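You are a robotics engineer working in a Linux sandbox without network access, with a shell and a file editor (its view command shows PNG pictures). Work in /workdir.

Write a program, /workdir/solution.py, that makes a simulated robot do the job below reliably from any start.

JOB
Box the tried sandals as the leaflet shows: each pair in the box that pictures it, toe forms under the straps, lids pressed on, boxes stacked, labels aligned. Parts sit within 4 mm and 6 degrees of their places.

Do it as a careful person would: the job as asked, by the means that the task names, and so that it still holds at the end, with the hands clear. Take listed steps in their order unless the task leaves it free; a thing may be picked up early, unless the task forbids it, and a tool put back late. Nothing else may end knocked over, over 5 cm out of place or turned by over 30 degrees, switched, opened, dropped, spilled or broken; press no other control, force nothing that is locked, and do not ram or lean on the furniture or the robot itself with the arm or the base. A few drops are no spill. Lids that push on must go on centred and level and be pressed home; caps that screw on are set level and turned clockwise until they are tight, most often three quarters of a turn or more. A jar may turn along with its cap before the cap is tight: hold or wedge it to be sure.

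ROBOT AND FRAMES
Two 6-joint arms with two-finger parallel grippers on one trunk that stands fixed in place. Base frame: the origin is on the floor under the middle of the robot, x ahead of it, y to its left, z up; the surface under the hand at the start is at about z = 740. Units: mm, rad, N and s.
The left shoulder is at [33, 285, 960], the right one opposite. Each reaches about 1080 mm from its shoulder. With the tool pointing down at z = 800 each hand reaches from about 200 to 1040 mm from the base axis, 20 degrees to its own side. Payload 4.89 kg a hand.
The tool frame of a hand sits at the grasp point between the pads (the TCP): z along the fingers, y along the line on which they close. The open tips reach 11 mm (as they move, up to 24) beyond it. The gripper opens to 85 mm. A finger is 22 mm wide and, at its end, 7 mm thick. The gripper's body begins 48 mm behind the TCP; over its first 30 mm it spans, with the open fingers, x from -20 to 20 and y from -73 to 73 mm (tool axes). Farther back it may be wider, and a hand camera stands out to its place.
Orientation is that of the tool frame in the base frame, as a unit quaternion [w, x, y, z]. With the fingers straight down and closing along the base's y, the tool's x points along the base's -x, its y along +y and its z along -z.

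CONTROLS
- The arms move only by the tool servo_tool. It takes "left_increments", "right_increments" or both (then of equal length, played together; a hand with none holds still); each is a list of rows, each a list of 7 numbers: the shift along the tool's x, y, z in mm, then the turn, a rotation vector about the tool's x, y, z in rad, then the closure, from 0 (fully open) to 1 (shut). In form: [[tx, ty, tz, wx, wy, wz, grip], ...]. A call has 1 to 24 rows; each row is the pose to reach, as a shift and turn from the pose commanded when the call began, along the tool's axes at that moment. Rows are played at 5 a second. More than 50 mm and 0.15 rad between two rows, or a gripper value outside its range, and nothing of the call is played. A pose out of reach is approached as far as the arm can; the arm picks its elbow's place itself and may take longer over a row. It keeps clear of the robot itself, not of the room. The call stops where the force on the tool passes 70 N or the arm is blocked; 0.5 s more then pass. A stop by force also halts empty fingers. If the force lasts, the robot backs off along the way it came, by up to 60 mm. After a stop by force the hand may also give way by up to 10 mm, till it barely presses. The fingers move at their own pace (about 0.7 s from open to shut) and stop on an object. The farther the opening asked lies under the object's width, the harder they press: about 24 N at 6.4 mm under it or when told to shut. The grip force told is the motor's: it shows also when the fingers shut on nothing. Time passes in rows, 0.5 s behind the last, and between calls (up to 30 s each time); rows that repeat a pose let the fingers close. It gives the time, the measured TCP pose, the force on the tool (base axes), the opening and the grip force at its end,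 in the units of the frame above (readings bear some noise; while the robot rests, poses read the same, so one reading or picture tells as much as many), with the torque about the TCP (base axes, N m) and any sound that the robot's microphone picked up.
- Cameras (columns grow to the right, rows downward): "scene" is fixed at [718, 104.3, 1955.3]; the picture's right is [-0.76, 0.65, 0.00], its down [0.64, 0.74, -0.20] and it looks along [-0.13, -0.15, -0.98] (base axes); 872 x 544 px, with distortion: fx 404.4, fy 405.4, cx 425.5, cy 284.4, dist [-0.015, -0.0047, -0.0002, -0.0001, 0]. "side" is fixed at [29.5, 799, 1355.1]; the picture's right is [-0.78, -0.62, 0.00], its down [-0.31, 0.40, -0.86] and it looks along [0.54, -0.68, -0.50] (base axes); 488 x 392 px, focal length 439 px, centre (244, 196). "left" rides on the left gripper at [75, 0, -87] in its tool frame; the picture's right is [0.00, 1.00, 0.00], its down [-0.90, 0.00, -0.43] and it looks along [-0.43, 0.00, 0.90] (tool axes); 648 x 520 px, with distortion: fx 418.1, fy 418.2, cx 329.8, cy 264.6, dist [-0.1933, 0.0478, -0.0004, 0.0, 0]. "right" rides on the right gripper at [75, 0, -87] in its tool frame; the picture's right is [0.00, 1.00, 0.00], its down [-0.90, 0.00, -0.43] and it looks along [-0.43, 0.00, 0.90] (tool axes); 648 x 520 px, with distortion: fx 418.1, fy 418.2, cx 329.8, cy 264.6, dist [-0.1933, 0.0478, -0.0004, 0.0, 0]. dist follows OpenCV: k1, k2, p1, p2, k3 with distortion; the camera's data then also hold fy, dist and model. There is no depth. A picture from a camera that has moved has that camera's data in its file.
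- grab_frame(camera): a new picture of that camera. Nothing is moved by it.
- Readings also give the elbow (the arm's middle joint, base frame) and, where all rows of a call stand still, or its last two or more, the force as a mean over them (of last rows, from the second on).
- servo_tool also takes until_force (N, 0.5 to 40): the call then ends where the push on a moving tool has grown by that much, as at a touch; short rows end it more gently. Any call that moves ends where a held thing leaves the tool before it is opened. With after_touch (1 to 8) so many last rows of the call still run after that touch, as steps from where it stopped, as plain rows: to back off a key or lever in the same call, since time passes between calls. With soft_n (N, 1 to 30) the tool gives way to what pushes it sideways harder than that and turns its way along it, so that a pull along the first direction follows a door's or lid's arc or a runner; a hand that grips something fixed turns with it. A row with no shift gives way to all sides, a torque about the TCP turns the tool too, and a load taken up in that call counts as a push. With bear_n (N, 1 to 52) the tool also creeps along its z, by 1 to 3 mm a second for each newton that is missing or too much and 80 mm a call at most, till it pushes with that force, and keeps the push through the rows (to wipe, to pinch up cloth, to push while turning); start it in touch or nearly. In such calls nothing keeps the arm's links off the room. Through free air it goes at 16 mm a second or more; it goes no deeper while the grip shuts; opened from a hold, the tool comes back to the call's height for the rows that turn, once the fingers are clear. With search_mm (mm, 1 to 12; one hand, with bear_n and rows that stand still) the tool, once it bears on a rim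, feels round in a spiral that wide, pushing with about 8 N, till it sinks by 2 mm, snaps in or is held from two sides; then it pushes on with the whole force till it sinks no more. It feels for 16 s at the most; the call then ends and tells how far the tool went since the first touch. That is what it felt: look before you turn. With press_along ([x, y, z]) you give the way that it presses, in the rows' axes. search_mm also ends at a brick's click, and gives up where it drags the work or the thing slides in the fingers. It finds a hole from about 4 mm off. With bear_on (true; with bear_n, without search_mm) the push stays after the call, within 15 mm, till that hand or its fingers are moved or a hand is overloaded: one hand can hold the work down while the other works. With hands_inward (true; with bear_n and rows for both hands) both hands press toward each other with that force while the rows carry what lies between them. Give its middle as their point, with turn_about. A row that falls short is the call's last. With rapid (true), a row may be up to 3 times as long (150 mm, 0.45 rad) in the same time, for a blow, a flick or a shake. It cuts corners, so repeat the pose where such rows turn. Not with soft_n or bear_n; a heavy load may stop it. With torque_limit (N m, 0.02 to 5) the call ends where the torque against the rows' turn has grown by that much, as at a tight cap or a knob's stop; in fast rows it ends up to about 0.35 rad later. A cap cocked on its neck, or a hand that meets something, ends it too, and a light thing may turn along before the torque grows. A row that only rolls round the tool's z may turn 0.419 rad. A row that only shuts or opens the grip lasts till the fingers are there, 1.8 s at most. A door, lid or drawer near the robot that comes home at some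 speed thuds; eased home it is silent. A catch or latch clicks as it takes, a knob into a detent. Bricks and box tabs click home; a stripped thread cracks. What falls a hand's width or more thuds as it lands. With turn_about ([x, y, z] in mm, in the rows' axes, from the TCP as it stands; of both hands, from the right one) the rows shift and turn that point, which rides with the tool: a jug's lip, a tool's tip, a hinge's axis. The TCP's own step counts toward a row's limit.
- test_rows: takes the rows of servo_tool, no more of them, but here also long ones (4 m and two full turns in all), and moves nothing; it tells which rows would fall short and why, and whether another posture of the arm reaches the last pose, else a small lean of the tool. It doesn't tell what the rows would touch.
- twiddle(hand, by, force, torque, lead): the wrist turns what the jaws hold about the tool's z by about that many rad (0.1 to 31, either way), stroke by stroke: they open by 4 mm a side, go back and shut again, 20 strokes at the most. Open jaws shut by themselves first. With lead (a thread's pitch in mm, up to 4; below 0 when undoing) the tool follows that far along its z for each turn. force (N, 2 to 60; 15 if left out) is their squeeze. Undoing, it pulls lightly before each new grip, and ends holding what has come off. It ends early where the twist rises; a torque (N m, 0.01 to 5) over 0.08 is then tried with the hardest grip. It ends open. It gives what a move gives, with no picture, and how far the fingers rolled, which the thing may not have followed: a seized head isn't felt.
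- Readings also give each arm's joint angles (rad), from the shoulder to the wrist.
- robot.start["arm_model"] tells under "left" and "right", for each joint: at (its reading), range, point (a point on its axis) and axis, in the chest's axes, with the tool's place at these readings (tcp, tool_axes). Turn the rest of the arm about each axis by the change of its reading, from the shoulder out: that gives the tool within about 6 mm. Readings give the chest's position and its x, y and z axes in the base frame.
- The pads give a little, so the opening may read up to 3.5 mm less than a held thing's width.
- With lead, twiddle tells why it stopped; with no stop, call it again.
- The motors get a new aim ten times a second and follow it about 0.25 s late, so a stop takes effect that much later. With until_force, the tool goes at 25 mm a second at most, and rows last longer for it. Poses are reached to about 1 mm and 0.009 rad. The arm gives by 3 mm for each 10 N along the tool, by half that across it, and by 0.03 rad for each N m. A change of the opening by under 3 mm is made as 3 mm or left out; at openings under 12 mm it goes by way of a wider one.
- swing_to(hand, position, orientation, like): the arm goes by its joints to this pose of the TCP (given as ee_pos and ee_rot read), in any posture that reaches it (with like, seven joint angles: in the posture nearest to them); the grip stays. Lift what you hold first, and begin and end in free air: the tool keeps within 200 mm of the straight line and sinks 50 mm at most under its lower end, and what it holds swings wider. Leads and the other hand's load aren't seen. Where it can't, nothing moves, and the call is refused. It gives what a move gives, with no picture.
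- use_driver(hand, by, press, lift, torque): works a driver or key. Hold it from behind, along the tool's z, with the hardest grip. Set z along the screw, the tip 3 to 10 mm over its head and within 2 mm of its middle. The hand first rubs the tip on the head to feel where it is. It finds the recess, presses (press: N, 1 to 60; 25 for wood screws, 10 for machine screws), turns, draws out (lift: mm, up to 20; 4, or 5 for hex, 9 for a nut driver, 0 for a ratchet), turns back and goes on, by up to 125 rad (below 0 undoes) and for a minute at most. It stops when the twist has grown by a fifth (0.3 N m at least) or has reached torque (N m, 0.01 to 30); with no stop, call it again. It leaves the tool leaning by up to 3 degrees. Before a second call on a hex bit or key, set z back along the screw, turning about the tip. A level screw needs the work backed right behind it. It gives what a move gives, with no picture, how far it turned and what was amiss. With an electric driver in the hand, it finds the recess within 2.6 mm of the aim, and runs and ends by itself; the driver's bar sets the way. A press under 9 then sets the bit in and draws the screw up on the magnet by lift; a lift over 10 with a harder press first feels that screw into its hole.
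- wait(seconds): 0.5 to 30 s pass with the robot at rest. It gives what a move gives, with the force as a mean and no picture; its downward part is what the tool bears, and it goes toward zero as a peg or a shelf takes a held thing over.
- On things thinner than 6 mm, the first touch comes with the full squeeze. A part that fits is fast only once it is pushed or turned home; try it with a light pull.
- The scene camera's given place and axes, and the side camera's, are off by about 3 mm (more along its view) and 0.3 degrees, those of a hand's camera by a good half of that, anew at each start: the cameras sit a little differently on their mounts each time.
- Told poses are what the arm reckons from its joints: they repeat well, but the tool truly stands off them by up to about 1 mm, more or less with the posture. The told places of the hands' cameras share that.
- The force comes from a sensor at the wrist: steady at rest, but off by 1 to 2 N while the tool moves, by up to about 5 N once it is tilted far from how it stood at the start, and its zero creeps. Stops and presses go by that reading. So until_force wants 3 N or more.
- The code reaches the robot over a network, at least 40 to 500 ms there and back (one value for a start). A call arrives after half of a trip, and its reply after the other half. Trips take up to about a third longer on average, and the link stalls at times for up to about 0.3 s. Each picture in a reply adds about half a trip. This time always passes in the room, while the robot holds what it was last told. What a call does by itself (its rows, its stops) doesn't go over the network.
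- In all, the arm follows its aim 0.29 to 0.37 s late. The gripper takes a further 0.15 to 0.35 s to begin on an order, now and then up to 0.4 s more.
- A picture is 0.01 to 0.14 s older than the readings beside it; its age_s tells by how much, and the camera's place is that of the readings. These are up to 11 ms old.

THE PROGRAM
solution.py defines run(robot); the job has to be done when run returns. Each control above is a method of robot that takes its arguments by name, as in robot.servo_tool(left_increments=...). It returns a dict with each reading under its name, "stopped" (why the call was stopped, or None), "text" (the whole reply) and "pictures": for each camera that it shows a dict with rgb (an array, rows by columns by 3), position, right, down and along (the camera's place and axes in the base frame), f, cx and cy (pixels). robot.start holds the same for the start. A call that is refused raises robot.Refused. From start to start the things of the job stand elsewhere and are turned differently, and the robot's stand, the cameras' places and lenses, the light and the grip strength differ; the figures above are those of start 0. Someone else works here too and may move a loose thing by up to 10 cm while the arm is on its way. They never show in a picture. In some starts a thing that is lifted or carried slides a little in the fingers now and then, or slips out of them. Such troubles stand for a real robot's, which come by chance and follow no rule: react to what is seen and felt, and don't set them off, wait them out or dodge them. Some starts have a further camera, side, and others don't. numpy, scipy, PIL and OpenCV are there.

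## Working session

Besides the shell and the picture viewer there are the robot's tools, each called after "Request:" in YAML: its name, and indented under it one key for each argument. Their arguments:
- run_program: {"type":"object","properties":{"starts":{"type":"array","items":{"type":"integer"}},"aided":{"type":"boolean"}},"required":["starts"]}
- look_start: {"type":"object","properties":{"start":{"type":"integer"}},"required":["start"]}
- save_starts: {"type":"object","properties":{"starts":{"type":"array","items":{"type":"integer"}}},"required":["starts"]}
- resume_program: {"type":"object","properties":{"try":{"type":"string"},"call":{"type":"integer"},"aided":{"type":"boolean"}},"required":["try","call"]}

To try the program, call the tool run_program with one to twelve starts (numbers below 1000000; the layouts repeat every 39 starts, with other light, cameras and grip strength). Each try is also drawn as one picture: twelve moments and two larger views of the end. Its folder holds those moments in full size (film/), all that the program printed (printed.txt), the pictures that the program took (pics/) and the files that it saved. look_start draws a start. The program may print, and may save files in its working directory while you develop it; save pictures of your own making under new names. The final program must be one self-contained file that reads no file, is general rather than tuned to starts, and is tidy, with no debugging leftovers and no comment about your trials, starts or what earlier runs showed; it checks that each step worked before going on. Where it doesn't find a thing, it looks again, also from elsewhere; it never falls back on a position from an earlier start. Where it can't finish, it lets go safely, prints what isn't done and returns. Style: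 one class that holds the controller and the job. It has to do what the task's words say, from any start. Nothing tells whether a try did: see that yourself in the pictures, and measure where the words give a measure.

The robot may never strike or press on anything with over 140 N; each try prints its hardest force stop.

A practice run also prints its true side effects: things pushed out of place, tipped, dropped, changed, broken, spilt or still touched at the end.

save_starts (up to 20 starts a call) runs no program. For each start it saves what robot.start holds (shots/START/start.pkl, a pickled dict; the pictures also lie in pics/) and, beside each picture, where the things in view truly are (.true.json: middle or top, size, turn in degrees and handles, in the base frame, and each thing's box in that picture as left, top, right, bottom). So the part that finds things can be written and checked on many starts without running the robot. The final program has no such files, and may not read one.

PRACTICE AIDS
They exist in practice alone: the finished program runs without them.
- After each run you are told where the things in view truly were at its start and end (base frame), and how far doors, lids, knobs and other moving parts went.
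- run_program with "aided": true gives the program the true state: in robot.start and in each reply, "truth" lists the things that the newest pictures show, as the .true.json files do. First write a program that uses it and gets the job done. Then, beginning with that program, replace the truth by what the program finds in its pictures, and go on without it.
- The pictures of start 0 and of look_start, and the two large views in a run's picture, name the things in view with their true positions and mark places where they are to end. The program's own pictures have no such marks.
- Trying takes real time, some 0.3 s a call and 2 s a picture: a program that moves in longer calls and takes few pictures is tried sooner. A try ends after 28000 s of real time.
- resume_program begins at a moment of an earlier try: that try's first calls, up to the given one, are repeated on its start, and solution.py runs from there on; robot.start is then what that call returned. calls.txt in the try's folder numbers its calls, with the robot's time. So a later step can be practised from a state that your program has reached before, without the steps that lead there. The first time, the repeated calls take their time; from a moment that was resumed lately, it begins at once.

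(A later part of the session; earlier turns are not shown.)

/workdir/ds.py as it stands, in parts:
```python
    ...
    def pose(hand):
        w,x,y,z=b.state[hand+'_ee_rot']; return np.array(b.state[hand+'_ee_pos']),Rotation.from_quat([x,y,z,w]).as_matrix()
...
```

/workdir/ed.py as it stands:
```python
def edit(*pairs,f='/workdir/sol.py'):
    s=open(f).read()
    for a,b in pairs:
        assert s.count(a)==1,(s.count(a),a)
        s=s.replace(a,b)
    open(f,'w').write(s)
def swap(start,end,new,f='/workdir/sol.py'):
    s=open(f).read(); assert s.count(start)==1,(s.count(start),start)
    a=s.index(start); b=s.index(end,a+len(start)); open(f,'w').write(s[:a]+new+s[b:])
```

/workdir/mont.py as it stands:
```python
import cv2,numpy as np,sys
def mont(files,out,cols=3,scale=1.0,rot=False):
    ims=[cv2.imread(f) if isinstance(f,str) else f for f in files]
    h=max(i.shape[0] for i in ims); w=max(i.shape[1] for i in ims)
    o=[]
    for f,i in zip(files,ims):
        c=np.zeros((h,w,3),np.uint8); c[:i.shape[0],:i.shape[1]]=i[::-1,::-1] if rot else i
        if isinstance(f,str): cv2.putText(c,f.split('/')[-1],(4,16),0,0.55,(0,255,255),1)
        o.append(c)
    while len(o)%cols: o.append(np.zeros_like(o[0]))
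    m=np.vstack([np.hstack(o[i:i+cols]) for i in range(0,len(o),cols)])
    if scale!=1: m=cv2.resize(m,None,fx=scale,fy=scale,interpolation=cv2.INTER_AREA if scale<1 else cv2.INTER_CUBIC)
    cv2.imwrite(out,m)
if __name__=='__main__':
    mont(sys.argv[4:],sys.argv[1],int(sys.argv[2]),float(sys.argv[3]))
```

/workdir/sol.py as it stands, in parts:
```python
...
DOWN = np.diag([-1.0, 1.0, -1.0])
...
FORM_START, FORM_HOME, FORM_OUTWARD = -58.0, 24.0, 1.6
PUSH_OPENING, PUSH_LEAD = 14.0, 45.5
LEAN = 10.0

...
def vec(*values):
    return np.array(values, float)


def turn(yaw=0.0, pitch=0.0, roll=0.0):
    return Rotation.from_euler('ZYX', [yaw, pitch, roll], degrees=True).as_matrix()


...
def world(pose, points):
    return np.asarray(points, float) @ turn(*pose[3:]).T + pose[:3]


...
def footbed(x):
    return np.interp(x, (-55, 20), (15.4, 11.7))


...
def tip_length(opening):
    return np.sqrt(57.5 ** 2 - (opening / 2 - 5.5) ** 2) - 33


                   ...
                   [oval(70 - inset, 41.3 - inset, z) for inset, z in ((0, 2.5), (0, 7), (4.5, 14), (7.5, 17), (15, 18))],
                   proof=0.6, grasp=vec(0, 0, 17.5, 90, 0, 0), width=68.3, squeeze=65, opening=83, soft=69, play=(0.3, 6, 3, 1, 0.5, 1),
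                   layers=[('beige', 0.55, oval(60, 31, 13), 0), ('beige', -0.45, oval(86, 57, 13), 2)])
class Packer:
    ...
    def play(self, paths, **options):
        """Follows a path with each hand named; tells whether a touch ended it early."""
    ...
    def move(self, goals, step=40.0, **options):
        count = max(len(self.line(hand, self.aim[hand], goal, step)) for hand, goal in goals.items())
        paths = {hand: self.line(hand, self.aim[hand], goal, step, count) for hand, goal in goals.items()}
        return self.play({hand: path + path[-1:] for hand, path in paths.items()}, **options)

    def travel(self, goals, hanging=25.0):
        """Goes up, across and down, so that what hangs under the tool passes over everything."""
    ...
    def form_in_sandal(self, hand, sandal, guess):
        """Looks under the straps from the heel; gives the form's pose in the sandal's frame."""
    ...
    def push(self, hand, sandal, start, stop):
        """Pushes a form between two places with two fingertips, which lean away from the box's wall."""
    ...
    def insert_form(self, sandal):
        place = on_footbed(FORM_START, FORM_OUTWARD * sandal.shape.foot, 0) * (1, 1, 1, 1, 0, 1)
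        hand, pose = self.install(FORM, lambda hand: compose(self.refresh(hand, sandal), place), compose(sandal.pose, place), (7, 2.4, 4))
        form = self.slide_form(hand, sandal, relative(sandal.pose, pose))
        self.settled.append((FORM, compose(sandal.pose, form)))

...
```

```bash
cd /workdir && cat wrap.py ed.py lg.sh rp.py; ls runs
```

```text
# ---- development wrapper ----
import re, pickle, time, traceback, functools
np.set_printoptions(precision=1, suppress=True, linewidth=220)
LOG = open('log.txt', 'w')
def log(*a, out=False):
    s = ' '.join(str(x) for x in a); LOG.write(s + '\n'); LOG.flush()
    if out: print(s)
HEIGHT = {'coral': 26, 'teal': 24.5, 'toe': 9, 'box': 48, 'lid': 14}
def versus(shape, pose, truth):
    key = shape.name.split()[0]
    want = {'coral': 'coral slide', 'teal': 'teal cross', 'toe': 'toe form', 'box': 'sandal box', 'lid': 'lid'}[key]
    c = world(pose, (0, 0, HEIGHT[key])); L = [t for t in truth or [] if want in t['name']]
    if not L: return ''
    t = min(L, key=lambda t: np.linalg.norm(c - t['centre']))
    return f"ERR {c - t['centre']} {wrap(pose[3] - t['yaw'] - (90 if key in ('box', 'lid') else 0), shape.period):.1f} ttilt {t['tilt']}"
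class Dev(Packer):
    n = 0; calls = 0; depth = 0
    def __init__(s, robot):
        class R:
            start = robot.start; Refused = robot.Refused
            def __getattr__(_, k):
                def f(**kw):
                    r = getattr(robot, k)(**kw); s.calls += 1; s.reply = r
                    if k == 'servo_tool' and r['stopped']: log('   ' * s.depth, '!stop', s.calls, r['stopped'][:150], *[(h[0], r[h + '_ee_pos'], r[h + '_force'], r[h + '_width']) for h in HANDS if h + '_increments' in kw])
                    return r
                return f
        super().__init__(R())
    def picture(s, hand):
        v = super().picture(hand); s.n += 1; v.n = s.n; v.truth = s.reply.get('truth'); shot = s.reply['pictures'][hand]
        cv2.imwrite(f'v{s.n:03d}.png', shot['rgb'][:, :, ::-1])
        pickle.dump(dict(shot={k: x for k, x in shot.items() if k != 'rgb'}, hand=hand, truth=v.truth, mount=s.mount, white=s.white,
                         state={k: x for k, x in s.state.items() if k.endswith(('pos', 'rot', 'width'))}), open(f'v{s.n:03d}.pkl', 'wb'))
        return v
    def fit(s, shape, guess, views, slack, *a, **k):
        p, q = super().fit(shape, guess, views, slack, *a, **k)
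        log('   ' * s.depth, 'fit', shape.name, [v.n for v in views], 'g', guess, '->', p, f'q {q:.2f}', versus(shape, p, views[-1].truth))
        return p, q
    def servo(s, rows, **o):
        super().servo(rows, **o)
        if o.get('bear_n', 0) > 20 or re.search('click|thud|sound|heard', s.state['text']): log('TEXT', ' '.join(l for l in s.state['text'].splitlines() if not l.startswith(('left_', 'right_', 'chest'))))
        if o.get('bear_n'): log('   ' * s.depth, 'bear', s.between_hands() if len(rows) > 1 else '', *[(h[0], s.state[h + '_ee_pos'], s.state[h + '_force']) for h in rows])
    def play(s, paths, **o):
        r = super().play(paths, **o)
        for h, p in paths.items():
            if not r and np.linalg.norm(s.tool(h)[0] - p[-1][0]) > 2.5: log('   ' * s.depth, '!short', s.calls, h, p[-1][0], s.tool(h)[0], s.force(h))
        return r
def brief(x):
    return x.name if hasattr(x, 'name') else x.shape.name if hasattr(x, 'pose') else f'v{x.n}' if hasattr(x, 'tone') else '(' + ', '.join(map(brief, x)) + ')' if isinstance(x, tuple) else str(x)
def traced(name):
    inner = getattr(Packer, name)
    def f(s, *a, **k):
        log('   ' * s.depth, f'> {name} c{s.calls} t{s.state["time"]:.0f}', brief(tuple(x for x in a if not callable(x)))); s.depth += 1
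        try: r = inner(s, *a, **k)
        except Exception as e:
            if not getattr(e, 'told', 0): log(f'   EXC in {name} c{s.calls} v{s.n}:', str(e)[:110], out=True); e.told = 1
            raise
        finally: s.depth -= 1
        if r is not None: log('   ' * s.depth, f'< {name}', brief(r))
        if name == 'pick': log('   ' * s.depth, '< pick w', s.state[a[0] + '_width'], s.force(a[0]), 'grasp', s.load.grasp)
        if name == 'calibrate': log('   ' * s.depth, '< mount', np.round(s.mount[a[0]], 2).tolist(), np.round(s.white[a[0]], 2).tolist())
        return r
    setattr(Dev, name, f)
for name in TRACED if 'TRACED' in globals() else 'survey read_label calibrate find install pick set_down load_offset recover form_in_sandal push take_lid fit_lid drop_lid press_lid close lid_on footing stack insert_form'.split():
    if hasattr(Packer, name): traced(name)
def run(robot):
    d = Dev(robot)
    try: d.work()
    except Exception: log(traceback.format_exc()); log(traceback.format_exc()[-90:], out=True)
    log(f'calls {d.calls} pictures {d.n} time {d.state["time"]:.0f} cpu {time.process_time():.0f}', out=True)
def edit(*pairs,f='/workdir/sol.py'):
    s=open(f).read()
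    for a,b in pairs:
        assert s.count(a)==1,(s.count(a),a)
        s=s.replace(a,b)
    open(f,'w').write(s)
def swap(start,end,new,f='/workdir/sol.py'):
    s=open(f).read(); assert s.count(start)==1,(s.count(start),start)
    a=s.index(start); b=s.index(end,a+len(start)); open(f,'w').write(s[:a]+new+s[b:])
#!/bin/bash
# lg.sh run [grep pattern]
sed 's/  */ /g; s/\[ /[/g; s/ \]/]/g; s/ g \[[^]]*\]//; s/\(\.[0-9]\)[0-9]\{4,\}/\1/g; s/ ttilt / t/; s/ sandal//g; s/toe form/form/g' runs/$1/log.txt | grep -E -- "${2:-.}" | cut -c1-${3:-190}
import pickle,cv2,numpy as np,importlib,sys
from sol import *
from mont import mont
np.set_printoptions(precision=1,suppress=True,linewidth=200)
src=open('wrap.py').read(); exec(src[src.index('HEIGHT = '):src.index('class Dev')])
class Off(Packer):
    def __init__(s,run): s.run=run if run.startswith('runs') else 'runs/'+run; s.robot=s; s.settled=[]
    def view(s,n):
        d=pickle.load(open(f'{s.run}/v{n:03d}.pkl','rb')); s.state=d['state']; s.mount=d['mount']; s.white=d['white']
        s.shot=dict(d['shot'],rgb=cv2.imread(f'{s.run}/v{n:03d}.png')[:,:,::-1].copy()); v=s.picture(d['hand']); v.rgb=s.shot['rgb']; v.truth=d['truth']; v.n=n; return v
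    def grab_frame(s,camera): return {'pictures':{camera:s.shot}}
    def draw(s,v,shape=None,pose=None,im=None,which='fine',reach=3,gain=1):
        if im is None:
            im=np.clip(v.rgb[:,:,::-1]*float(gain),0,255).astype(np.uint8); m=np.isnan(v.tone[...,0]); im[m]=im[m]//2+np.uint8([0,40,0])
            cv2.putText(im,str(v.n),(4,16),0,.6,(0,255,255),1)
        if shape is not None:
            cue,c=getattr(shape,which); px=s.project(v,world(pose,c)); 
            if cue in('outside','form'):
                o=cv2.convexHull(s.rays(v,world(pose,c)).astype(np.float32),returnPoints=False)[:,0]; c=c[o]
            c=np.vstack([np.linspace(a,b,30 if len(c)<12 else 2) for a,b in zip(c,np.roll(c,-1,0))]); px=s.project(v,world(pose,c))
            cv2.polylines(im,[np.clip(px*16,-1e5,1e5).astype(np.int32)],True,(255,255,0),1,cv2.LINE_AA,4)
            p,n,seen,_=s.trace(v,*getattr(shape,which),pose,reach); e=((s.project(v,world(pose,p))-seen)*n).sum(1)
            for q,x in zip(seen,e): cv2.circle(im,(int(q[0]*16),int(q[1]*16)),20,(0,255,0) if abs(x)<1.2 else (0,0,255),-1,cv2.LINE_AA,4)
        return im
003_start6
004_start6
005_start6
006_start2
007_start2
008_start2
009_start2
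010_start2
011_start2
012_start2
013_start2
014_start2
015_start2
016_start2
017_start2
018_start2
019_start2
020_start1
020_start38
021_start10
021_start19
021_start23
021_start32
021_start33
021_start38
021_start4
021_start7
022_start7
023_start7
024_start7
025_start33
025_start7
026_start7
027_start7
028_start7
029_start7
030_start33
031_start33
032_start33
```

```bash
cd /workdir && ls runs/028_start7 | head -30; ls runs/028_start7/film; grep -n "def push" -A45 runs/027_start7/solution.py; cat exp1.py
```

```text
calls.txt
film
film.png
log.txt
pics
printed.txt
solution.py
v001.pkl
v001.png
v002.pkl
v002.png
v003.pkl
v003.png
v004.pkl
v004.png
v005.pkl
v005.png
v006.pkl
v006.png
v007.pkl
v007.png
v008.pkl
v008.png
v009.pkl
v009.png
v010.pkl
v010.png
v011.pkl
v011.png
v012.pkl
00_0s.png
01_27s.png
02_61s.png
03_79s.png
04_119s.png
05_147s.png
06_191s.png
07_226s.png
08_286s.png
09_336s.png
10_419s.png
11_473s.png
689:    def push(self, hand, sandal, start, stop):
690-        """Slides shut fingertips along the footbed, leaning away from the box's wall first and from the straps last."""
691-        def tool(x, y, rise=0.0):
692-            axes = turn(*sandal.pose[3:]) @ turn(0, np.interp(x, (-112, -85, -40), (14, 0, -6))) @ turn(90) @ DOWN
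693-            return world(sandal.pose, (x, y, footbed(x) + 2 + rise)) - tip_length(0) * axes[:, 2], axes
694-
695-        self.opening[hand] = 0
696-        behind = start[0] - 10
697-        self.travel({hand: tool(behind, start[1], 35)})
698-        self.move({hand: tool(behind, start[1])}, step=5, until_force=4)
699-        if np.linalg.norm(self.tool(hand)[0] - tool(behind, start[1])[0]) > 3:
700-            raise RuntimeError('something is in the way behind the toe form')
701-        marks = np.linspace(behind, stop[0], int((stop[0] - behind) / 3) + 2)
702-        path = [tool(x, np.interp(x, (start[0], stop[0]), (start[1], stop[1]))) for x in marks]
703-        self.play({hand: path + path[-1:] * 2})
704-        self.move({hand: tool(stop[0] - 6, stop[1], 3)})
705-
706-    def slide_form(self, hand, sandal, form):
707-        """Pushes a form from the heel under the straps, in stages with a look after each."""
708-        line, lead = FORM_OUTWARD * sandal.shape.foot, 42.0
709-        for _ in range(7):
710-            form = self.form_in_sandal(hand, sandal, form)
711-            if form[0] > FORM_HOME - 1.2:
712-                return form
713-            x = FORM_HOME if form[0] > FORM_HOME - 12 else min(form[0] + 42, FORM_HOME - 7)
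714-            y = form[1] + np.clip(line - form[1], -0.1 * (x - form[0]), 0.1 * (x - form[0]))
715-            self.push(hand, sandal, (form[0] - lead, form[1]), (x - lead, y))
716-            form = vec(x, y, *form[2:])
717-        return form
718-
719-    def insert_form(self, sandal):
720-        place = vec(FORM_START, FORM_OUTWARD * sandal.shape.foot, footbed(FORM_START), 0, 0, 0)
721-        hand, pose = self.install(FORM, sandal, place, (7, 2.4, 4))
722-        form = self.slide_form(hand, sandal, relative(sandal.pose, pose))
723-        self.settled.append((FORM, compose(sandal.pose, form)))
724-
725-    # Lids
726-
727-    @staticmethod
728-    def lid_ends(lid, half, rise=0.0):
729-        """Tool poses at the ends of a lid whose x points to the left hand, cameras outward, leaning for reach."""
730-        return {hand: (world(lid, (SIDE[hand] * half, 0, 27)) + (0, 0, rise),
731-                       turn(*lid[3:]) @ turn(0, 0, -LID_LEAN) @ turn(90 + 90 * SIDE[hand]) @ DOWN) for hand in HANDS}
732-
733-    def between_hands(self):
734-        left, right = (self.tool(hand)[0] for hand in HANDS)

def run(robot):
    try: exp(robot)
    except Exception: log(traceback.format_exc()[-300:], out=True)
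def exp(robot):
    d = Dev(robot); d.find_boxes()
    goal = vec(712, 125, 777, 90, 0, 0)
    hand, pose = d.install(FORM, lambda h: goal, goal + (0, 200, 0, 0, 0, 0), (12, 12, 12))
    pose = facing(FORM, pose, 90)
    def look(g):
        v = d.look_at(hand, g, 200, 0); p, q = d.fit(FORM, g, [v], LEVEL); t = min((t for t in v.truth if 'toe' in t['name']), key=lambda t: apart(vec(*t['centre']), p))
        return p, q, t
    pose = look(pose)[0]
    T = [('flat', 0, 0, 2, 0, 0), ('flat', 0, 0, 2, 0, 0), ('flat', 0, 0, 2, 3, 0), ('flat', 0, 0, 2, -3, 0), ('flat', 0, 0, 6, 0, 0), ('flat', 0, 0, 6, 0, 0)]
    T += [('two', 14, 0, 2, e, 0) for e in (-1.5, 0, 1.5)] + [('two', 14, 10, 3.5, e, 0) for e in (-1.5, 0, 1.5)] + [('two', 22, 0, 2, e, 0) for e in (-1.5, 1.5)]
    T += [('two', 7, 0, 2, e, 0) for e in (-1.5, 0, 1.5)] + [('two', 7, 10, 3, e, 0) for e in (-1.5, 0, 1.5)] + [('two', 0, 0, 2, e, 0) for e in (-1.5, 1.5)]
    for kind, op, lean, h, e, fy in T:
        way = 90 if pose[1] < 167 else -90
        pose = facing(FORM, pose, way); S = vec(*world(pose, (-35, 0, 0)), way, 0, 0)
        lead = 7 if kind == 'flat' else 10
        axes = turn(way + fy) @ turn(0, 0, lean) @ turn(-way if kind == 'flat' else 90 - way) @ DOWN
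        tool = lambda x, rise=0: (world(S, (x - lead, e, h + rise)) - tip_length(op) * axes[:, 2], axes)
        d.opening[hand] = op
        d.travel({hand: tool(-8, 30)}); d.move({hand: tool(-8)}, step=5)
        path = [tool(x) for x in np.linspace(-8, 80, 30)]
        d.play({hand: path + path[-1:] * 2 + [tool(76), tool(72, 2), tool(72, 30)]})
        d.opening[hand] = 85
        y0 = wrap(pose[3] - way)
        pose, q, t = look(compose(S, vec(115, 0, 0, 0, 0, 0)))
        log(kind, op, 'lean', lean, 'h', h, 'e', e, f'yaw0 {y0:.1f} ->', relative(S, pose)[[0, 1, 3]] - (115, 0, 0), f'q {q:.2f} true', wrap(t['yaw'] - way, 180), out=True)
```

View /workdir/start0/pics/000_scene.png

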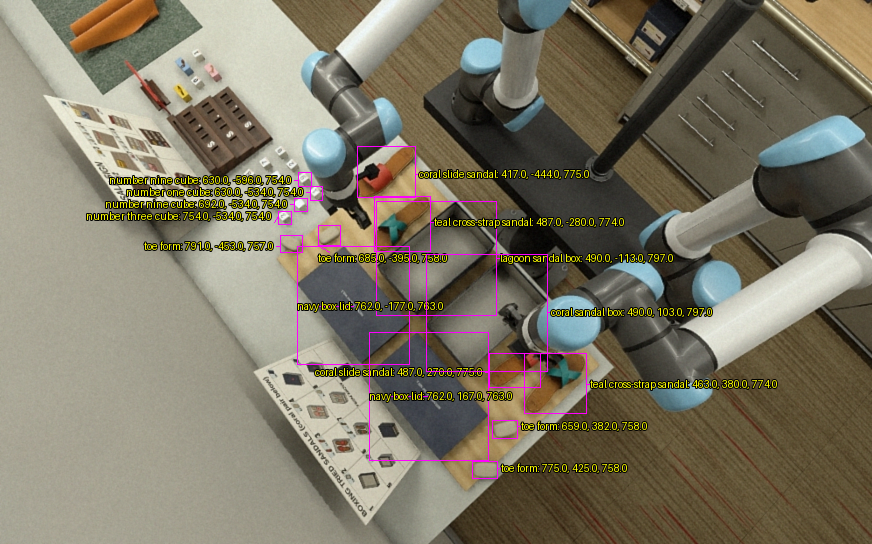

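```bash
cd /workdir && cat > tmp/e.py <<'EOF'
from ed import *
edit(("PUSH_OPENING, PUSH_LEAD = 14.0, 45.5\n","PUSH_LEAD = 42.0\n"),
     ("width=68.3, squeeze=65,","width=68.3, squeeze=64,"))
swap("    def push(self, hand, sandal, start, stop):","    def insert_form(self, sandal):",'''    def push(self, hand, sandal, form, distance, course):
        """Pushes a form with the back of the shut fingers, which lean away from the box's wall first and from the straps last."""
        def tool(advance, rise=0.0):
            x, y, _ = form[:3] + turn(course) @ vec(advance - PUSH_LEAD, 0, 0)
            axes = turn(*sandal.pose[3:]) @ turn(course, np.interp(x, (-112, -85, -40), (14, 0, -6))) @ turn(90) @ DOWN
            return world(sandal.pose, (x, y, footbed(x) + 2 + rise)) - tip_length(0) * axes[:, 2], axes

        self.opening[hand] = 0
        self.travel({hand: tool(-9, 35)})
        self.move({hand: tool(-9)}, step=5, until_force=4)
        if np.linalg.norm(self.tool(hand)[0] - tool(-9)[0]) > 3:
            raise RuntimeError('something is in the way behind the toe form')
        path = [tool(advance) for advance in np.linspace(-9, distance, int(distance / 3) + 5)]
        self.play({hand: path + path[-1:] * 2 + [tool(distance - 3), tool(distance - 6, 3)]})

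    def slide_form(self, hand, sandal, form):
        """Pushes a form from the heel under the straps, steering it on to its line first and straight last."""
        course = 0.0
        for _ in range(7):
            form = self.form_in_sandal(hand, sandal, form)
            distance, aside = FORM_HOME - form[0], form[1] - FORM_OUTWARD * sandal.shape.foot
            if distance < 1.2:
                break
            if distance > 26:
                distance = min(distance - 18, 36)
                course = np.clip(-1.2 * aside, -2.5, 2.5)
            else:
                course = np.clip(-0.5 * aside - 0.8 * (form[3] - course), -3.3, 3.3)
            self.push(hand, sandal, form, distance, course)
            form[:3] += turn(course) @ vec(distance, 0, 0)
        return form

''')
EOF
python - < tmp/e.py && cat sol.py wrap.py > solution.py
```

```text
(no output)
```

Request:
run_program:
  starts: [33,7]
  aided: true

```text
start 33: the program ran to its end; ended at 485 s after 192 calls; force stops 0; side effects: none; picture: runs/033_start33/film.png
truly, at the start (base frame, mm): coral slide sandal middle [360.0, -457.0, 774.0], turned -151.0 degrees; toe form middle [581.0, 417.0, 758.0], turned -69.0 degrees; coral slide sandal middle [437.0, 270.0, 775.0], turned 177.0 degrees; toe form middle [549.0, -450.0, 757.0], turned -48.0 degrees; lagoon sandal box middle [440.0, -113.0, 797.0], turned -90.0 degrees; teal cross-strap sandal middle [413.0, 380.0, 774.0], turned -177.0 degrees; toe form middle [797.0, 402.0, 758.0], turned 178.0 degrees; teal cross-strap sandal middle [437.0, -280.0, 774.0], turned 3.0 degrees; toe form middle [785.0, -455.0, 756.0], turned 82.0 degrees; navy box lid middle [712.0, 167.0, 763.0], turned 180.0 degrees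; navy box lid middle [712.0, -177.0, 763.0], turned 180.0 degrees; coral sandal box middle [440.0, 103.0, 797.0], turned -90.0 degrees; returns board middle [540.0, -5.0, 744.0], turned -90.0 degrees; number one cube middle [580.0, -534.0, 754.0], turned -88.0 degrees; number nine cube middle [642.0, -534.0, 754.0], turned -89.0 degrees; number three cube middle [704.0, -534.0, 754.0], turned -92.0 degrees
truly, at the end (base frame, mm): coral slide sandal middle [439.0, 146.0, 779.0], turned 0.0 degrees; toe form middle [463.0, 148.0, 774.0], turned 2.0 degrees; coral slide sandal middle [439.0, 60.0, 779.0], turned -180.0 degrees; toe form middle [549.0, -450.0, 757.0], turned -49.0 degrees; lagoon sandal box middle [440.0, -113.0, 797.0], turned -90.0 degrees; teal cross-strap sandal middle [413.0, 380.0, 774.0], turned -177.0 degrees; toe form middle [414.0, 60.0, 774.0], turned -2.0 degrees; teal cross-strap sandal middle [437.0, -280.0, 774.0], turned 3.0 degrees; toe form middle [785.0, -455.0, 756.0], turned 82.0 degrees; navy box lid middle [712.0, 167.0, 763.0], turned -180.0 degrees; navy box lid middle [712.0, -177.0, 763.0], turned -180.0 degrees; coral sandal box middle [440.0, 103.0, 797.0], turned -90.0 degrees; returns board middle [540.0, -5.0, 744.0], turned -90.0 degrees; number one cube middle [580.0, -534.0, 754.0], turned -88.0 degrees; number nine cube middle [580.0, -596.0, 754.0], turned -94.0 degrees; number two cube middle [580.0, -658.0, 754.0], turned -85.0 degrees
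   EXC in form_in_sandal c192 v62: the toe form is not on the footbed
or('the toe form is not on the footbed')
RuntimeError: the toe form is not on the footbed

calls 192 pictures 62 time 484 cpu 23

start 7: the program ran to its end; ended at 828 s after 374 calls; force stops 0; side effects: none; picture: runs/033_start7/film.png
truly, at the start (base frame, mm): coral slide sandal middle [493.0, -461.0, 773.0], turned -10.0 degrees; toe form middle [735.0, 385.0, 758.0], turned -174.0 degrees; coral slide sandal middle [537.0, 270.0, 775.0], turned 177.0 degrees; toe form middle [732.0, -458.0, 756.0], turned -56.0 degrees; lagoon sandal box middle [540.0, -113.0, 797.0], turned -90.0 degrees; teal cross-strap sandal middle [554.0, 427.0, 774.0], turned -4.0 degrees; toe form middle [842.0, 416.0, 758.0], turned -89.0 degrees; teal cross-strap sandal middle [537.0, -280.0, 774.0], turned 3.0 degrees; toe form middle [830.0, -452.0, 756.0], turned 6.0 degrees; navy box lid middle [812.0, 167.0, 763.0], turned 180.0 degrees; navy box lid middle [812.0, -177.0, 763.0], turned 180.0 degrees; coral sandal box middle [540.0, 103.0, 797.0], turned -90.0 degrees; returns board middle [640.0, -5.0, 744.0], turned -90.0 degrees; number one cube middle [680.0, -534.0, 754.0], turned -88.0 degrees; number nine cube middle [742.0, -534.0, 754.0], turned -89.0 degrees; number nine cube middle [680.0, -596.0, 754.0], turned -94.0 degrees
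truly, at the end (base frame, mm): coral slide sandal middle [542.0, 146.0, 779.0], turned 0.0 degrees; toe form middle [568.0, 148.0, 774.0], turned 178.0 degrees; coral slide sandal middle [543.0, 60.0, 779.0], turned -179.0 degrees; toe form middle [732.0, -458.0, 756.0], turned -56.0 degrees; lagoon sandal box middle [542.0, 102.0, 895.0], turned -90.0 degrees; teal cross-strap sandal middle [554.0, 427.0, 774.0], turned -4.0 degrees; toe form middle [518.0, 62.0, 774.0], turned -180.0 degrees; teal cross-strap sandal middle [537.0, -280.0, 774.0], turned 3.0 degrees; toe form middle [830.0, -452.0, 756.0], turned 5.0 degrees; navy box lid middle [541.0, 103.0, 833.0], turned -90.0 degrees; navy box lid middle [812.0, -177.0, 763.0], turned 180.0 degrees; coral sandal box middle [541.0, 103.0, 797.0], turned -90.0 degrees; returns board middle [640.0, -5.0, 744.0], turned -90.0 degrees
   EXC in set_down c297 v99: something is in the way of the box
   EXC in install c374 v123: the box could not be put in its place
name} could not be put in its place')
RuntimeError: the box could not be put in its place

calls 374 pictures 123 time 828 cpu 36
```

```bash
cd /workdir; ./lg.sh 033_start33 | sed -n '/> insert_form/,$p' | grep -E "form_in|push|fit form|fit coral.*ERR|EXC|!" | tail -42; echo ======; ./lg.sh 033_start7 | sed -n '/> close/,$p' | head -90
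```

```text
 fit form [50] -> [461.8 147.4 765.6 -2.6 1.2 0.] q 0.36 ERR [-1. -0.6 0.6] -4.6 t1
 < form_in_sandal [22.7 1.5 12.6 -2. 1.2 0.]
 > push c147 t364 (left, coral left, [22.7 1.5 12.6 -2. 1.2 0.], 1.3, 3.3)
 fit form [51] -> [796.9 403.3 748.4 -1.8 1. 1.6] q 0.94 ERR [0. 1.1 -0.6] 0.2 t0
 fit form [51] -> [796.9 403.1 749. -2.1 0. 0.] q 0.92 ERR [-0.1 1.1 -0.] -0.1 t0
 fit form [51] -> [796.9 403.1 749. -2.1 0. 0.] q 0.92 ERR [-0.1 1.1 -0.] -0.1 t0
 fit coral right [52] -> [438.3 60.2 752.4 -179.5 0.4 -0.9] q 0.66 ERR [-0.9 -0.2 -0.6] 0.5 t0
 fit coral right [52] -> [438.5 60.1 753. -179.7 0. -0.] q 0.66 ERR [-0.5 0.1 0.] 0.3 t0
 fit coral right [52] -> [438.5 60.1 753. -179.7 0. -0.] q 0.66 ERR [-0.5 0.1 0.] 0.3 t0
 fit form [51, 53] -> [796.8 403.3 747.6 177.8 -0.3 -4.4] q 0.95 ERR [-0.2 0.6 -1.4] -0.2 t0
 fit form [51, 53] -> [796.8 402.2 749. 177.8 0. -0.] q 0.45 ERR [-0.2 0.2 -0.] -0.2 t0
 fit form [51, 53] -> [796.8 402.2 749. 177.8 0. -0.] q 0.45 ERR [-0.2 0.2 -0.] -0.2 t0
 fit form [54] -> [796.8 404.2 746.5 177.7 -0.3 -4.4] q 0.77 ERR [0.8 1.5 -2.6] -0.3 t0
 fit form [55] -> [496.8 64. 870.7 0.6 0.1 -0.] q 0.79 ERR [-0.1 1. 0.7] -0.4 t4
 fit form [56] -> [497.9 59.9 774.3 0.5 -0.3 0.6] q 0.74 ERR [-0.1 -0.2 -0.7] 0.5 t5
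 fit form [57] -> [496.7 60.9 771.5 -179.9 2.9 -0.2] q 1.00 ERR [-0.8 0.9 3.5] 0.1 t1
 fit form [57] -> [496.7 60.2 768.3 179.2 0. 0.] q 0.92 ERR [-0.3 0.2 0.3] -0.8 t1
 fit form [57] -> [496.7 60.2 768.3 179.2 0. 0.] q 0.92 ERR [-0.3 0.2 0.3] -0.8 t1
 fit coral right [58] -> [437.5 60.5 752.5 -179.3 1.3 -0.9] q 0.47 ERR [-2. 0.1 -0.5] 0.7 t0
 fit coral right [58] -> [438.4 60.4 753. -179.7 0. -0.] q 0.47 ERR [-0.6 0.4 0.] 0.3 t0
 fit coral right [58] -> [438.4 60.4 753. -179.7 0. -0.] q 0.47 ERR [-0.6 0.4 0.] 0.3 t0
 > form_in_sandal c175 t429 (left, coral right, [-58.3 0.5 15.3 -1.1 -0. 0.])
 fit coral right [59] -> [438.5 60.5 753. -179.6 0. -0.] q 0.44 ERR [-0.5 0.5 0.] 0.4 t0
 fit form [59] -> [496.7 60.7 768.3 -180. 1.2 0.] q 0.88 ERR [-0.5 0.7 0.3] 0.0 t1
 < form_in_sandal [-58.2 0.1 15.3 -0.3 1.2 0.]
 > push c177 t433 (left, coral right, [-58.2 0.1 15.3 -0.3 1.2 0.], 36, -2.0)
 > form_in_sandal c180 t446 (left, coral right, [-22.2 -1.2 15.3 -0.3 1.2 0.])
 fit coral right [60] -> [438.5 60.6 753. -179.8 0. -0.] q 0.56 ERR [-0.5 0.6 0.] 0.2 t0
 fit form [60] -> [457.6 63. 767. 176. 2.8 -0.2] q 0.59 ERR [-1.9 1. 0.] 1.0 t2
 < form_in_sandal [-19. -2.4 14. -4.2 2.8 -0.2]
 > push c182 t451 (left, coral right, [-19. -2.4 14. -4.2 2.8 -0.2], 25.0, 0.9)
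 > form_in_sandal c185 t463 (left, coral right, [6. -2. 14. -4.2 2.8 -0.2])
 fit coral right [61] -> [438.2 60.5 753. -179.7 0. -0.] q 0.64 ERR [-0.8 0.5 0.] 0.3 t0
 fit form [61] -> [429. 62.2 765.9 175.2 2.2 -0.] q 0.24 ERR [-3.3 1.2 -0.1] -1.8 t2
 < form_in_sandal [9.2 -1.8 12.9 -5.1 2.2 -0.]
 > push c187 t468 (left, coral right, [9.2 -1.8 12.9 -5.1 2.2 -0.], 14.8, 3.3)
 > form_in_sandal c190 t480 (left, coral right, [24. -0.9 12.9 -5.1 2.2 -0.])
 fit coral right [62] -> [438.3 60.5 753. -179.7 0. -0.] q 0.65 ERR [-0.7 0.5 0.] 0.3 t0
 fit form [62] -> [409.8 59.2 765.5 174.5 1.2 -0.] q 0.08 ERR [-4.4 -0.8 0.5] -3.5 t1
 EXC in form_in_sandal c192 v62: the form is not on the footbed
 form = self.form_in_sandal(hand,, form)
 File "solution.py", line 705, in form_in_sandal
======
 > close c169 t426 (box)
 > find c169 t426 (lid, None, [539.6 102.4 749. -0.3 -0. 0.])
 fit lid [60] -> [812. 166.4 749.1 89.7 0.1 -0.3] q 0.99 ERR [-0.1 -0.6 0.1] -0.3 t0
 fit lid [60] -> [812. 166.3 749. 89.7 0. -0.] q 0.99 ERR [-0. -0.7 0.] -0.3 t0
 fit lid [60] -> [812. 166.3 749. 89.7 0. -0.] q 0.99 ERR [-0. -0.7 0.] -0.3 t0
 < find (left, [812. 166.3 749. -90.3 -0. 0.], v60)
 > find c172 t437 (box, [539.6 102.4 749. -0.3 -0. 0.], [539.6 102.4 749. -0.3 -0. 0.], left, 130)
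 fit box [61] -> [539.6 102.4 748.7 -0.3 -0.1 0.] q 0.98 ERR [-0.4 -0.6 -0.3] -0.3 t0
 fit box [61] -> [539.6 102.4 749. -0.3 -0. 0.] q 0.98 ERR [-0.4 -0.6 -0.] -0.3 t0
 fit box [61] -> [539.6 102.4 749. -0.3 -0. 0.] q 0.98 ERR [-0.4 -0.6 -0.] -0.3 t0
 < find (left, [539.6 102.4 749. -0.3 -0. 0.], v61)
 > take_lid c174 t442 ([812. 166.3 749. 89.7 0. -0.])
 fit lid [62] -> [810.1 164.9 749. 89.7 -0. -0.] q 0.89 ERR [-1.9 -2.1 0.] -0.3 t0
 fit lid [63] -> [813.2 168.3 749. 89.8 -0. -0.] q 1.00 ERR [1.2 1.3 0.] -0.2 t0
 bear [812.6 166. 748.6 89.6 0.1 0.] ('l', [813.9, 329.6, 775.3], [0.5, 11.4, 0.5]) ('r', [811.4, 2.3, 776.0], [0.1, -10.5, 0.6])
 > fit_lid c179 t456 (box)
 bear [813.2 165.8 793.5 89.6 -0. 0.] ('l', [814.4, 329.4, 820.5], [0.7, 13.9, -0.6]) ('r', [812.1, 2.2, 820.5], [-0.5, -12.6, -0.7])
 bear [811.9 83.4 864.9 89.5 -0. 0.] ('l', [813.3, 247.0, 892.0], [0.6, 9.1, -0.7]) ('r', [810.5, -80.2, 891.8], [-0.2, -7.9, -0.8])
 bear [711.5 89.6 865. 89.5 -0.1 0.] ('l', [713.0, 253.3, 892.3], [0.0, 12.6, -0.1]) ('r', [710.0, -74.1, 891.8], [0.0, -11.5, -0.4])
 bear [610.3 95.9 865.7 89.5 -0.2 0.] ('l', [611.8, 259.6, 893.2], [1.0, 13.3, -0.7]) ('r', [608.9, -67.8, 892.2], [0.3, -12.1, -0.1])
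 bear [509. 102.5 865.5 89.6 -0.4 0.] ('l', [510.1, 266.4, 893.6], [0.2, 13.6, -0.3]) ('r', [507.9, -61.4, 891.4], [0.2, -13.3, -0.4])
 bear [510.1 102.1 865.6 104.7 -0.2 0.] ('l', [468.6, 260.6, 893.3], [-2.8, 12.5, -0.3]) ('r', [551.6, -56.5, 891.9], [2.2, -11.4, -0.8])
 bear [511.2 102.3 865. 119.9 -0.1 0.] ('l', [429.4, 244.6, 892.3], [-5.8, 11.4, -0.4]) ('r', [593.0, -39.9, 891.7], [5.9, -10.8, -0.5])
 bear [511. 102.3 865. 134.8 -0.1 0.] ('l', [395.2, 218.8, 892.4], [-8.7, 10.1, -0.5]) ('r', [626.7, -14.2, 891.6], [8.9, -9.2, -0.5])
 bear [511.5 103.5 865.7 149.4 0.1 0.] ('l', [370.0, 187.1, 892.4], [-11.0, 6.7, -0.2]) ('r', [653.0, 19.9, 893.0], [10.9, -5.5, -0.4])
 bear [510.6 103.9 865. 164.8 0.1 0.] ('l', [351.9, 147.2, 891.7], [-10.6, 3.5, -0.1]) ('r', [669.3, 60.7, 892.4], [10.9, -3.1, -0.1])
 bear [509.9 103.7 865.7 179.8 0.1 0.] ('l', [345.4, 104.4, 892.5], [-12.3, 1.0, -0.2]) ('r', [674.4, 103.0, 892.9], [12.8, 0.0, -0.8])
 bear [539.8 102. 856.9 179.6 0.1 0.] ('l', [375.3, 103.0, 883.5], [-12.6, 0.4, 0.4]) ('r', [704.2, 100.9, 884.2], [12.7, 0.8, -0.2])
 fit lid [64, 65] -> [540.6 101.4 857.3 -179.9 -0.4 -0.7] q 0.41 ERR [0.7 0.2 -0.7] 0.1 t0
 fit box [64, 65] -> [539.6 103.2 749.1 0.2 0. -0.] q 0.28 ERR [-0.4 0.2 0.1] 0.2 t0
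 bear [538.7 104. 856.5 179.7 0.1 0.] ('l', [374.3, 104.7, 883.3], [-12.7, 1.0, 0.1]) ('r', [703.1, 103.2, 883.8], [12.7, -0.2, -0.3])
 fit lid [66, 67] -> [539.7 103.6 856.8 -179.9 -0.3 -0.8] q 0.39 ERR [-0.2 0.5 -0.2] 0.1 t0
 fit box [66, 67] -> [539.5 103.3 749.1 0.3 0. -0.] q 0.29 ERR [-0.5 0.3 0.1] 0.3 t0
 bear [538.4 103.5 856.5 179.7 0.1 0.] ('l', [373.9, 104.3, 883.2], [-11.9, 0.5, -0.2]) ('r', [702.9, 102.8, 883.7], [12.2, 0.0, -0.5])
 fit lid [68, 69] -> [539.4 103.1 857.1 -180. -0.2 -0.6] q 0.38 ERR [0.4 0.9 0.1] 0.0 t0
 fit box [68, 69] -> [539.5 103.2 749.1 0.3 0. -0.] q 0.28 ERR [-0.5 0.2 0.1] 0.3 t0
 bear [538.9 103.7 856.3 -180. 0.2 0.] ('l', [374.5, 103.6, 882.8], [-12.1, 0.5, -0.4]) ('r', [703.3, 103.7, 883.8], [12.5, 0.7, -0.4])
 fit lid [70, 71] -> [539.7 103.2 856.5 -179.7 -0.1 -0.8] q 0.35 ERR [0.8 1. -0.5] 0.3 t0
 fit box [70, 71] -> [539.8 103.2 749.1 0.3 0. -0.] q 0.31 ERR [-0.2 0.2 0.1] 0.3 t0
 bear [538.7 103.4 818. -179.8 0.1 0.] ('l', [374.2, 102.9, 844.6], [-12.6, 0.9, 3.2]) ('r', [703.2, 103.9, 845.4], [12.6, 1.9, 0.4])
 > drop_lid c203 t514 ()
 > lid_on c205 t518 (left, box)
 fit lid [72] -> [539.1 102.9 820.2 0.1 -0. -0.1] q 0.64 ERR [-0.9 -0. 0.2] 0.1 t0
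 fit lid [72] -> [539.1 102.9 820.2 0.1 -0. -0.1] q 0.64 ERR [-0.9 -0. 0.2] 0.1 t0
 fit lid [72] -> [539.1 102.9 820.2 0.1 -0. -0.1] q 0.64 ERR [-0.9 -0. 0.2] 0.1 t0
 < lid_on [539.1 102.9 820.2 0.1 -0. -0.1]
 > press_lid c209 t530 (left, [539.1 102.9 820.2 -179.9 0. 0.1])
 !stop 211 stopped in row 7 (left hand): the force on the tool changed by as much as was asked; the commanded pose now lies on the row's line, as far along as th ('l', [539.2, 102.7, 870.4],
TEXT time: 537.5 left joints allow a turn about the tool's z of: [2.967, -2.967] heard: snap stopped in row 7 (left hand): the force on the tool changed by as much as was asked; the commande
TEXT time: 540.8 left joints allow a turn about the tool's z of: [2.967, -2.967]
 bear ('l', [539.8, 102.2, 869.7], [-10.7, 6.2, 52.6])
 > lid_on c213 t544 (left, box)
 fit lid [73] -> [540.6 102.4 818.9 0.1 -0.1 -0.2] q 0.66 ERR [-0.4 -0.6 -0.1] 0.1 t0
 fit lid [73] -> [540.6 102.4 819. 0.1 -0.1 -0.2] q 0.66 ERR [-0.4 -0.6 -0.] 0.1 t0
 fit lid [73] -> [540.6 102.4 819. 0.1 -0.1 -0.2] q 0.66 ERR [-0.4 -0.6 -0.] 0.1 t0
 < lid_on [540.6 102.4 818.9 0.1 -0.1 -0.2]
 > stack c215 t548 (box, box)
 > install c215 t548 (box, [539.6 102.4 847. -0.3 -0. 0.], (1.6, 1.6, 1), [540.2 -110.1 749. -0.3 -0. -0.])
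 > find c215 t548 (box, [540.2 -110.1 749. -0.3 -0. -0.], [539.6 102.4 847. -0.3 -0. 0.], None)
 fit box [74] -> [540.4 -112.7 749.1 -0.1 0.1 -0.1] q 0.97 ERR [0.5 0.4 0.1] -0.1 t0
 fit box [74] -> [540.4 -112.6 749. -0.1 0. -0.] q 0.97 ERR [0.4 0.4 -0.] -0.1 t0
 fit box [74] -> [540.4 -112.6 749. -0.1 0. -0.] q 0.97 ERR [0.4 0.4 -0.] -0.1 t0
 < find (right, [540.4 -112.6 749. -0.1 0. -0.], v74)
 > footing c218 t557 (right, box)
 fit box [75] -> [541. 110.1 749. 5.3 -0. 0.] q 0.10 ERR [-0. 7.1 -0.] 5.3 t0
 fit box [76] -> [539.9 103.5 749. 0.4 -0. 0.] q 0.31 ERR [-1.1 0.5 -0.] 0.4 t0
 < footing [539.9 103.5 749. 0.4 -0. 0.]
 > pick c223 t570 (right, box, [540.4 -112.6 749. -0.1 0. -0.], v74)
 fit box [74, 77] -> [540.5 -112.6 749.2 -0.1 -0.2 -0.1] q 0.96 ERR [0.3 0.5 0.2] -0.1 t0
 fit box [74, 77] -> [540.4 -112.5 749. -0. -0. -0.] q 0.95 ERR [0.4 0.5 -0.] -0.0 t0
 fit box [74, 77] -> [540.4 -112.5 749. -0. -0. -0.] q 0.95 ERR [0.4 0.5 -0.] -0.0 t0
 > load_offset c229 t586 ()
 fit box [78] -> [540.4 -112.6 749. -0.1 0. 0.6] q 1.00 ERR [0.4 0.9 -0.] -0.1 t0
 < load_offset [-0. -0.1 -0. -0. 0. 0.6]
 < pick w 2.7 [-1.4 0.6 3.7] grasp [0.9 -86.2 78.3 -0.1 0.1 -0.1]
 > set_down c230 t586 ([539.9 103.5 847. 0.4 -0. 0.])
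 > load_offset c231 t590 ()
 fit box [79] -> [538.1 103.6 868.9 0.4 -0.2 -0.] q 1.00 ERR [-0.1 0.6 0.9] 0.4 t1
 < load_offset [0. 0.1 0. -0.1 0. -0.4]
 > load_offset c234 t594 ()
 fit box [80] -> [538.9 103.8 856.3 0.4 0. 0.5] q 1.00 ERR [-0.1 1.4 1.3] 0.4 t0
 < load_offset [0. 0.1 0. -0.1 0. -0.2]
 > find c238 t599 (box, [539.9 103.5 847. 0.4 -0. 0.], [539.6 102.4 847. -0.3 -0. 0.], right)
 fit box [81] -> [542.3 116.7 847. 0.3 0.2 -0.1] q 0.92 ERR [0.5 0.8 0.] 0.3 t0
 fit box [81] -> [542.4 116.8 847. 0.3 0. -0.] q 0.92 ERR [0.4 0.8 -0.] 0.3 t0
 fit box [81] -> [542.4 116.8 847. 0.3 0. -0.] q 0.92 ERR [0.4 0.8 -0.] 0.3 t0
 < find (right, [542.4 116.8 847. 0.3 0. -0.], v81)
 > footing c240 t604 (right, box)
 fit box [82] -> [542.5 102.7 749. 0.3 -0. 0.] q 0.22 ERR [1.5 -0.3 -0.] 0.3 t0
 < footing [542.5 102.7 749. 0.3 -0. 0.]
```

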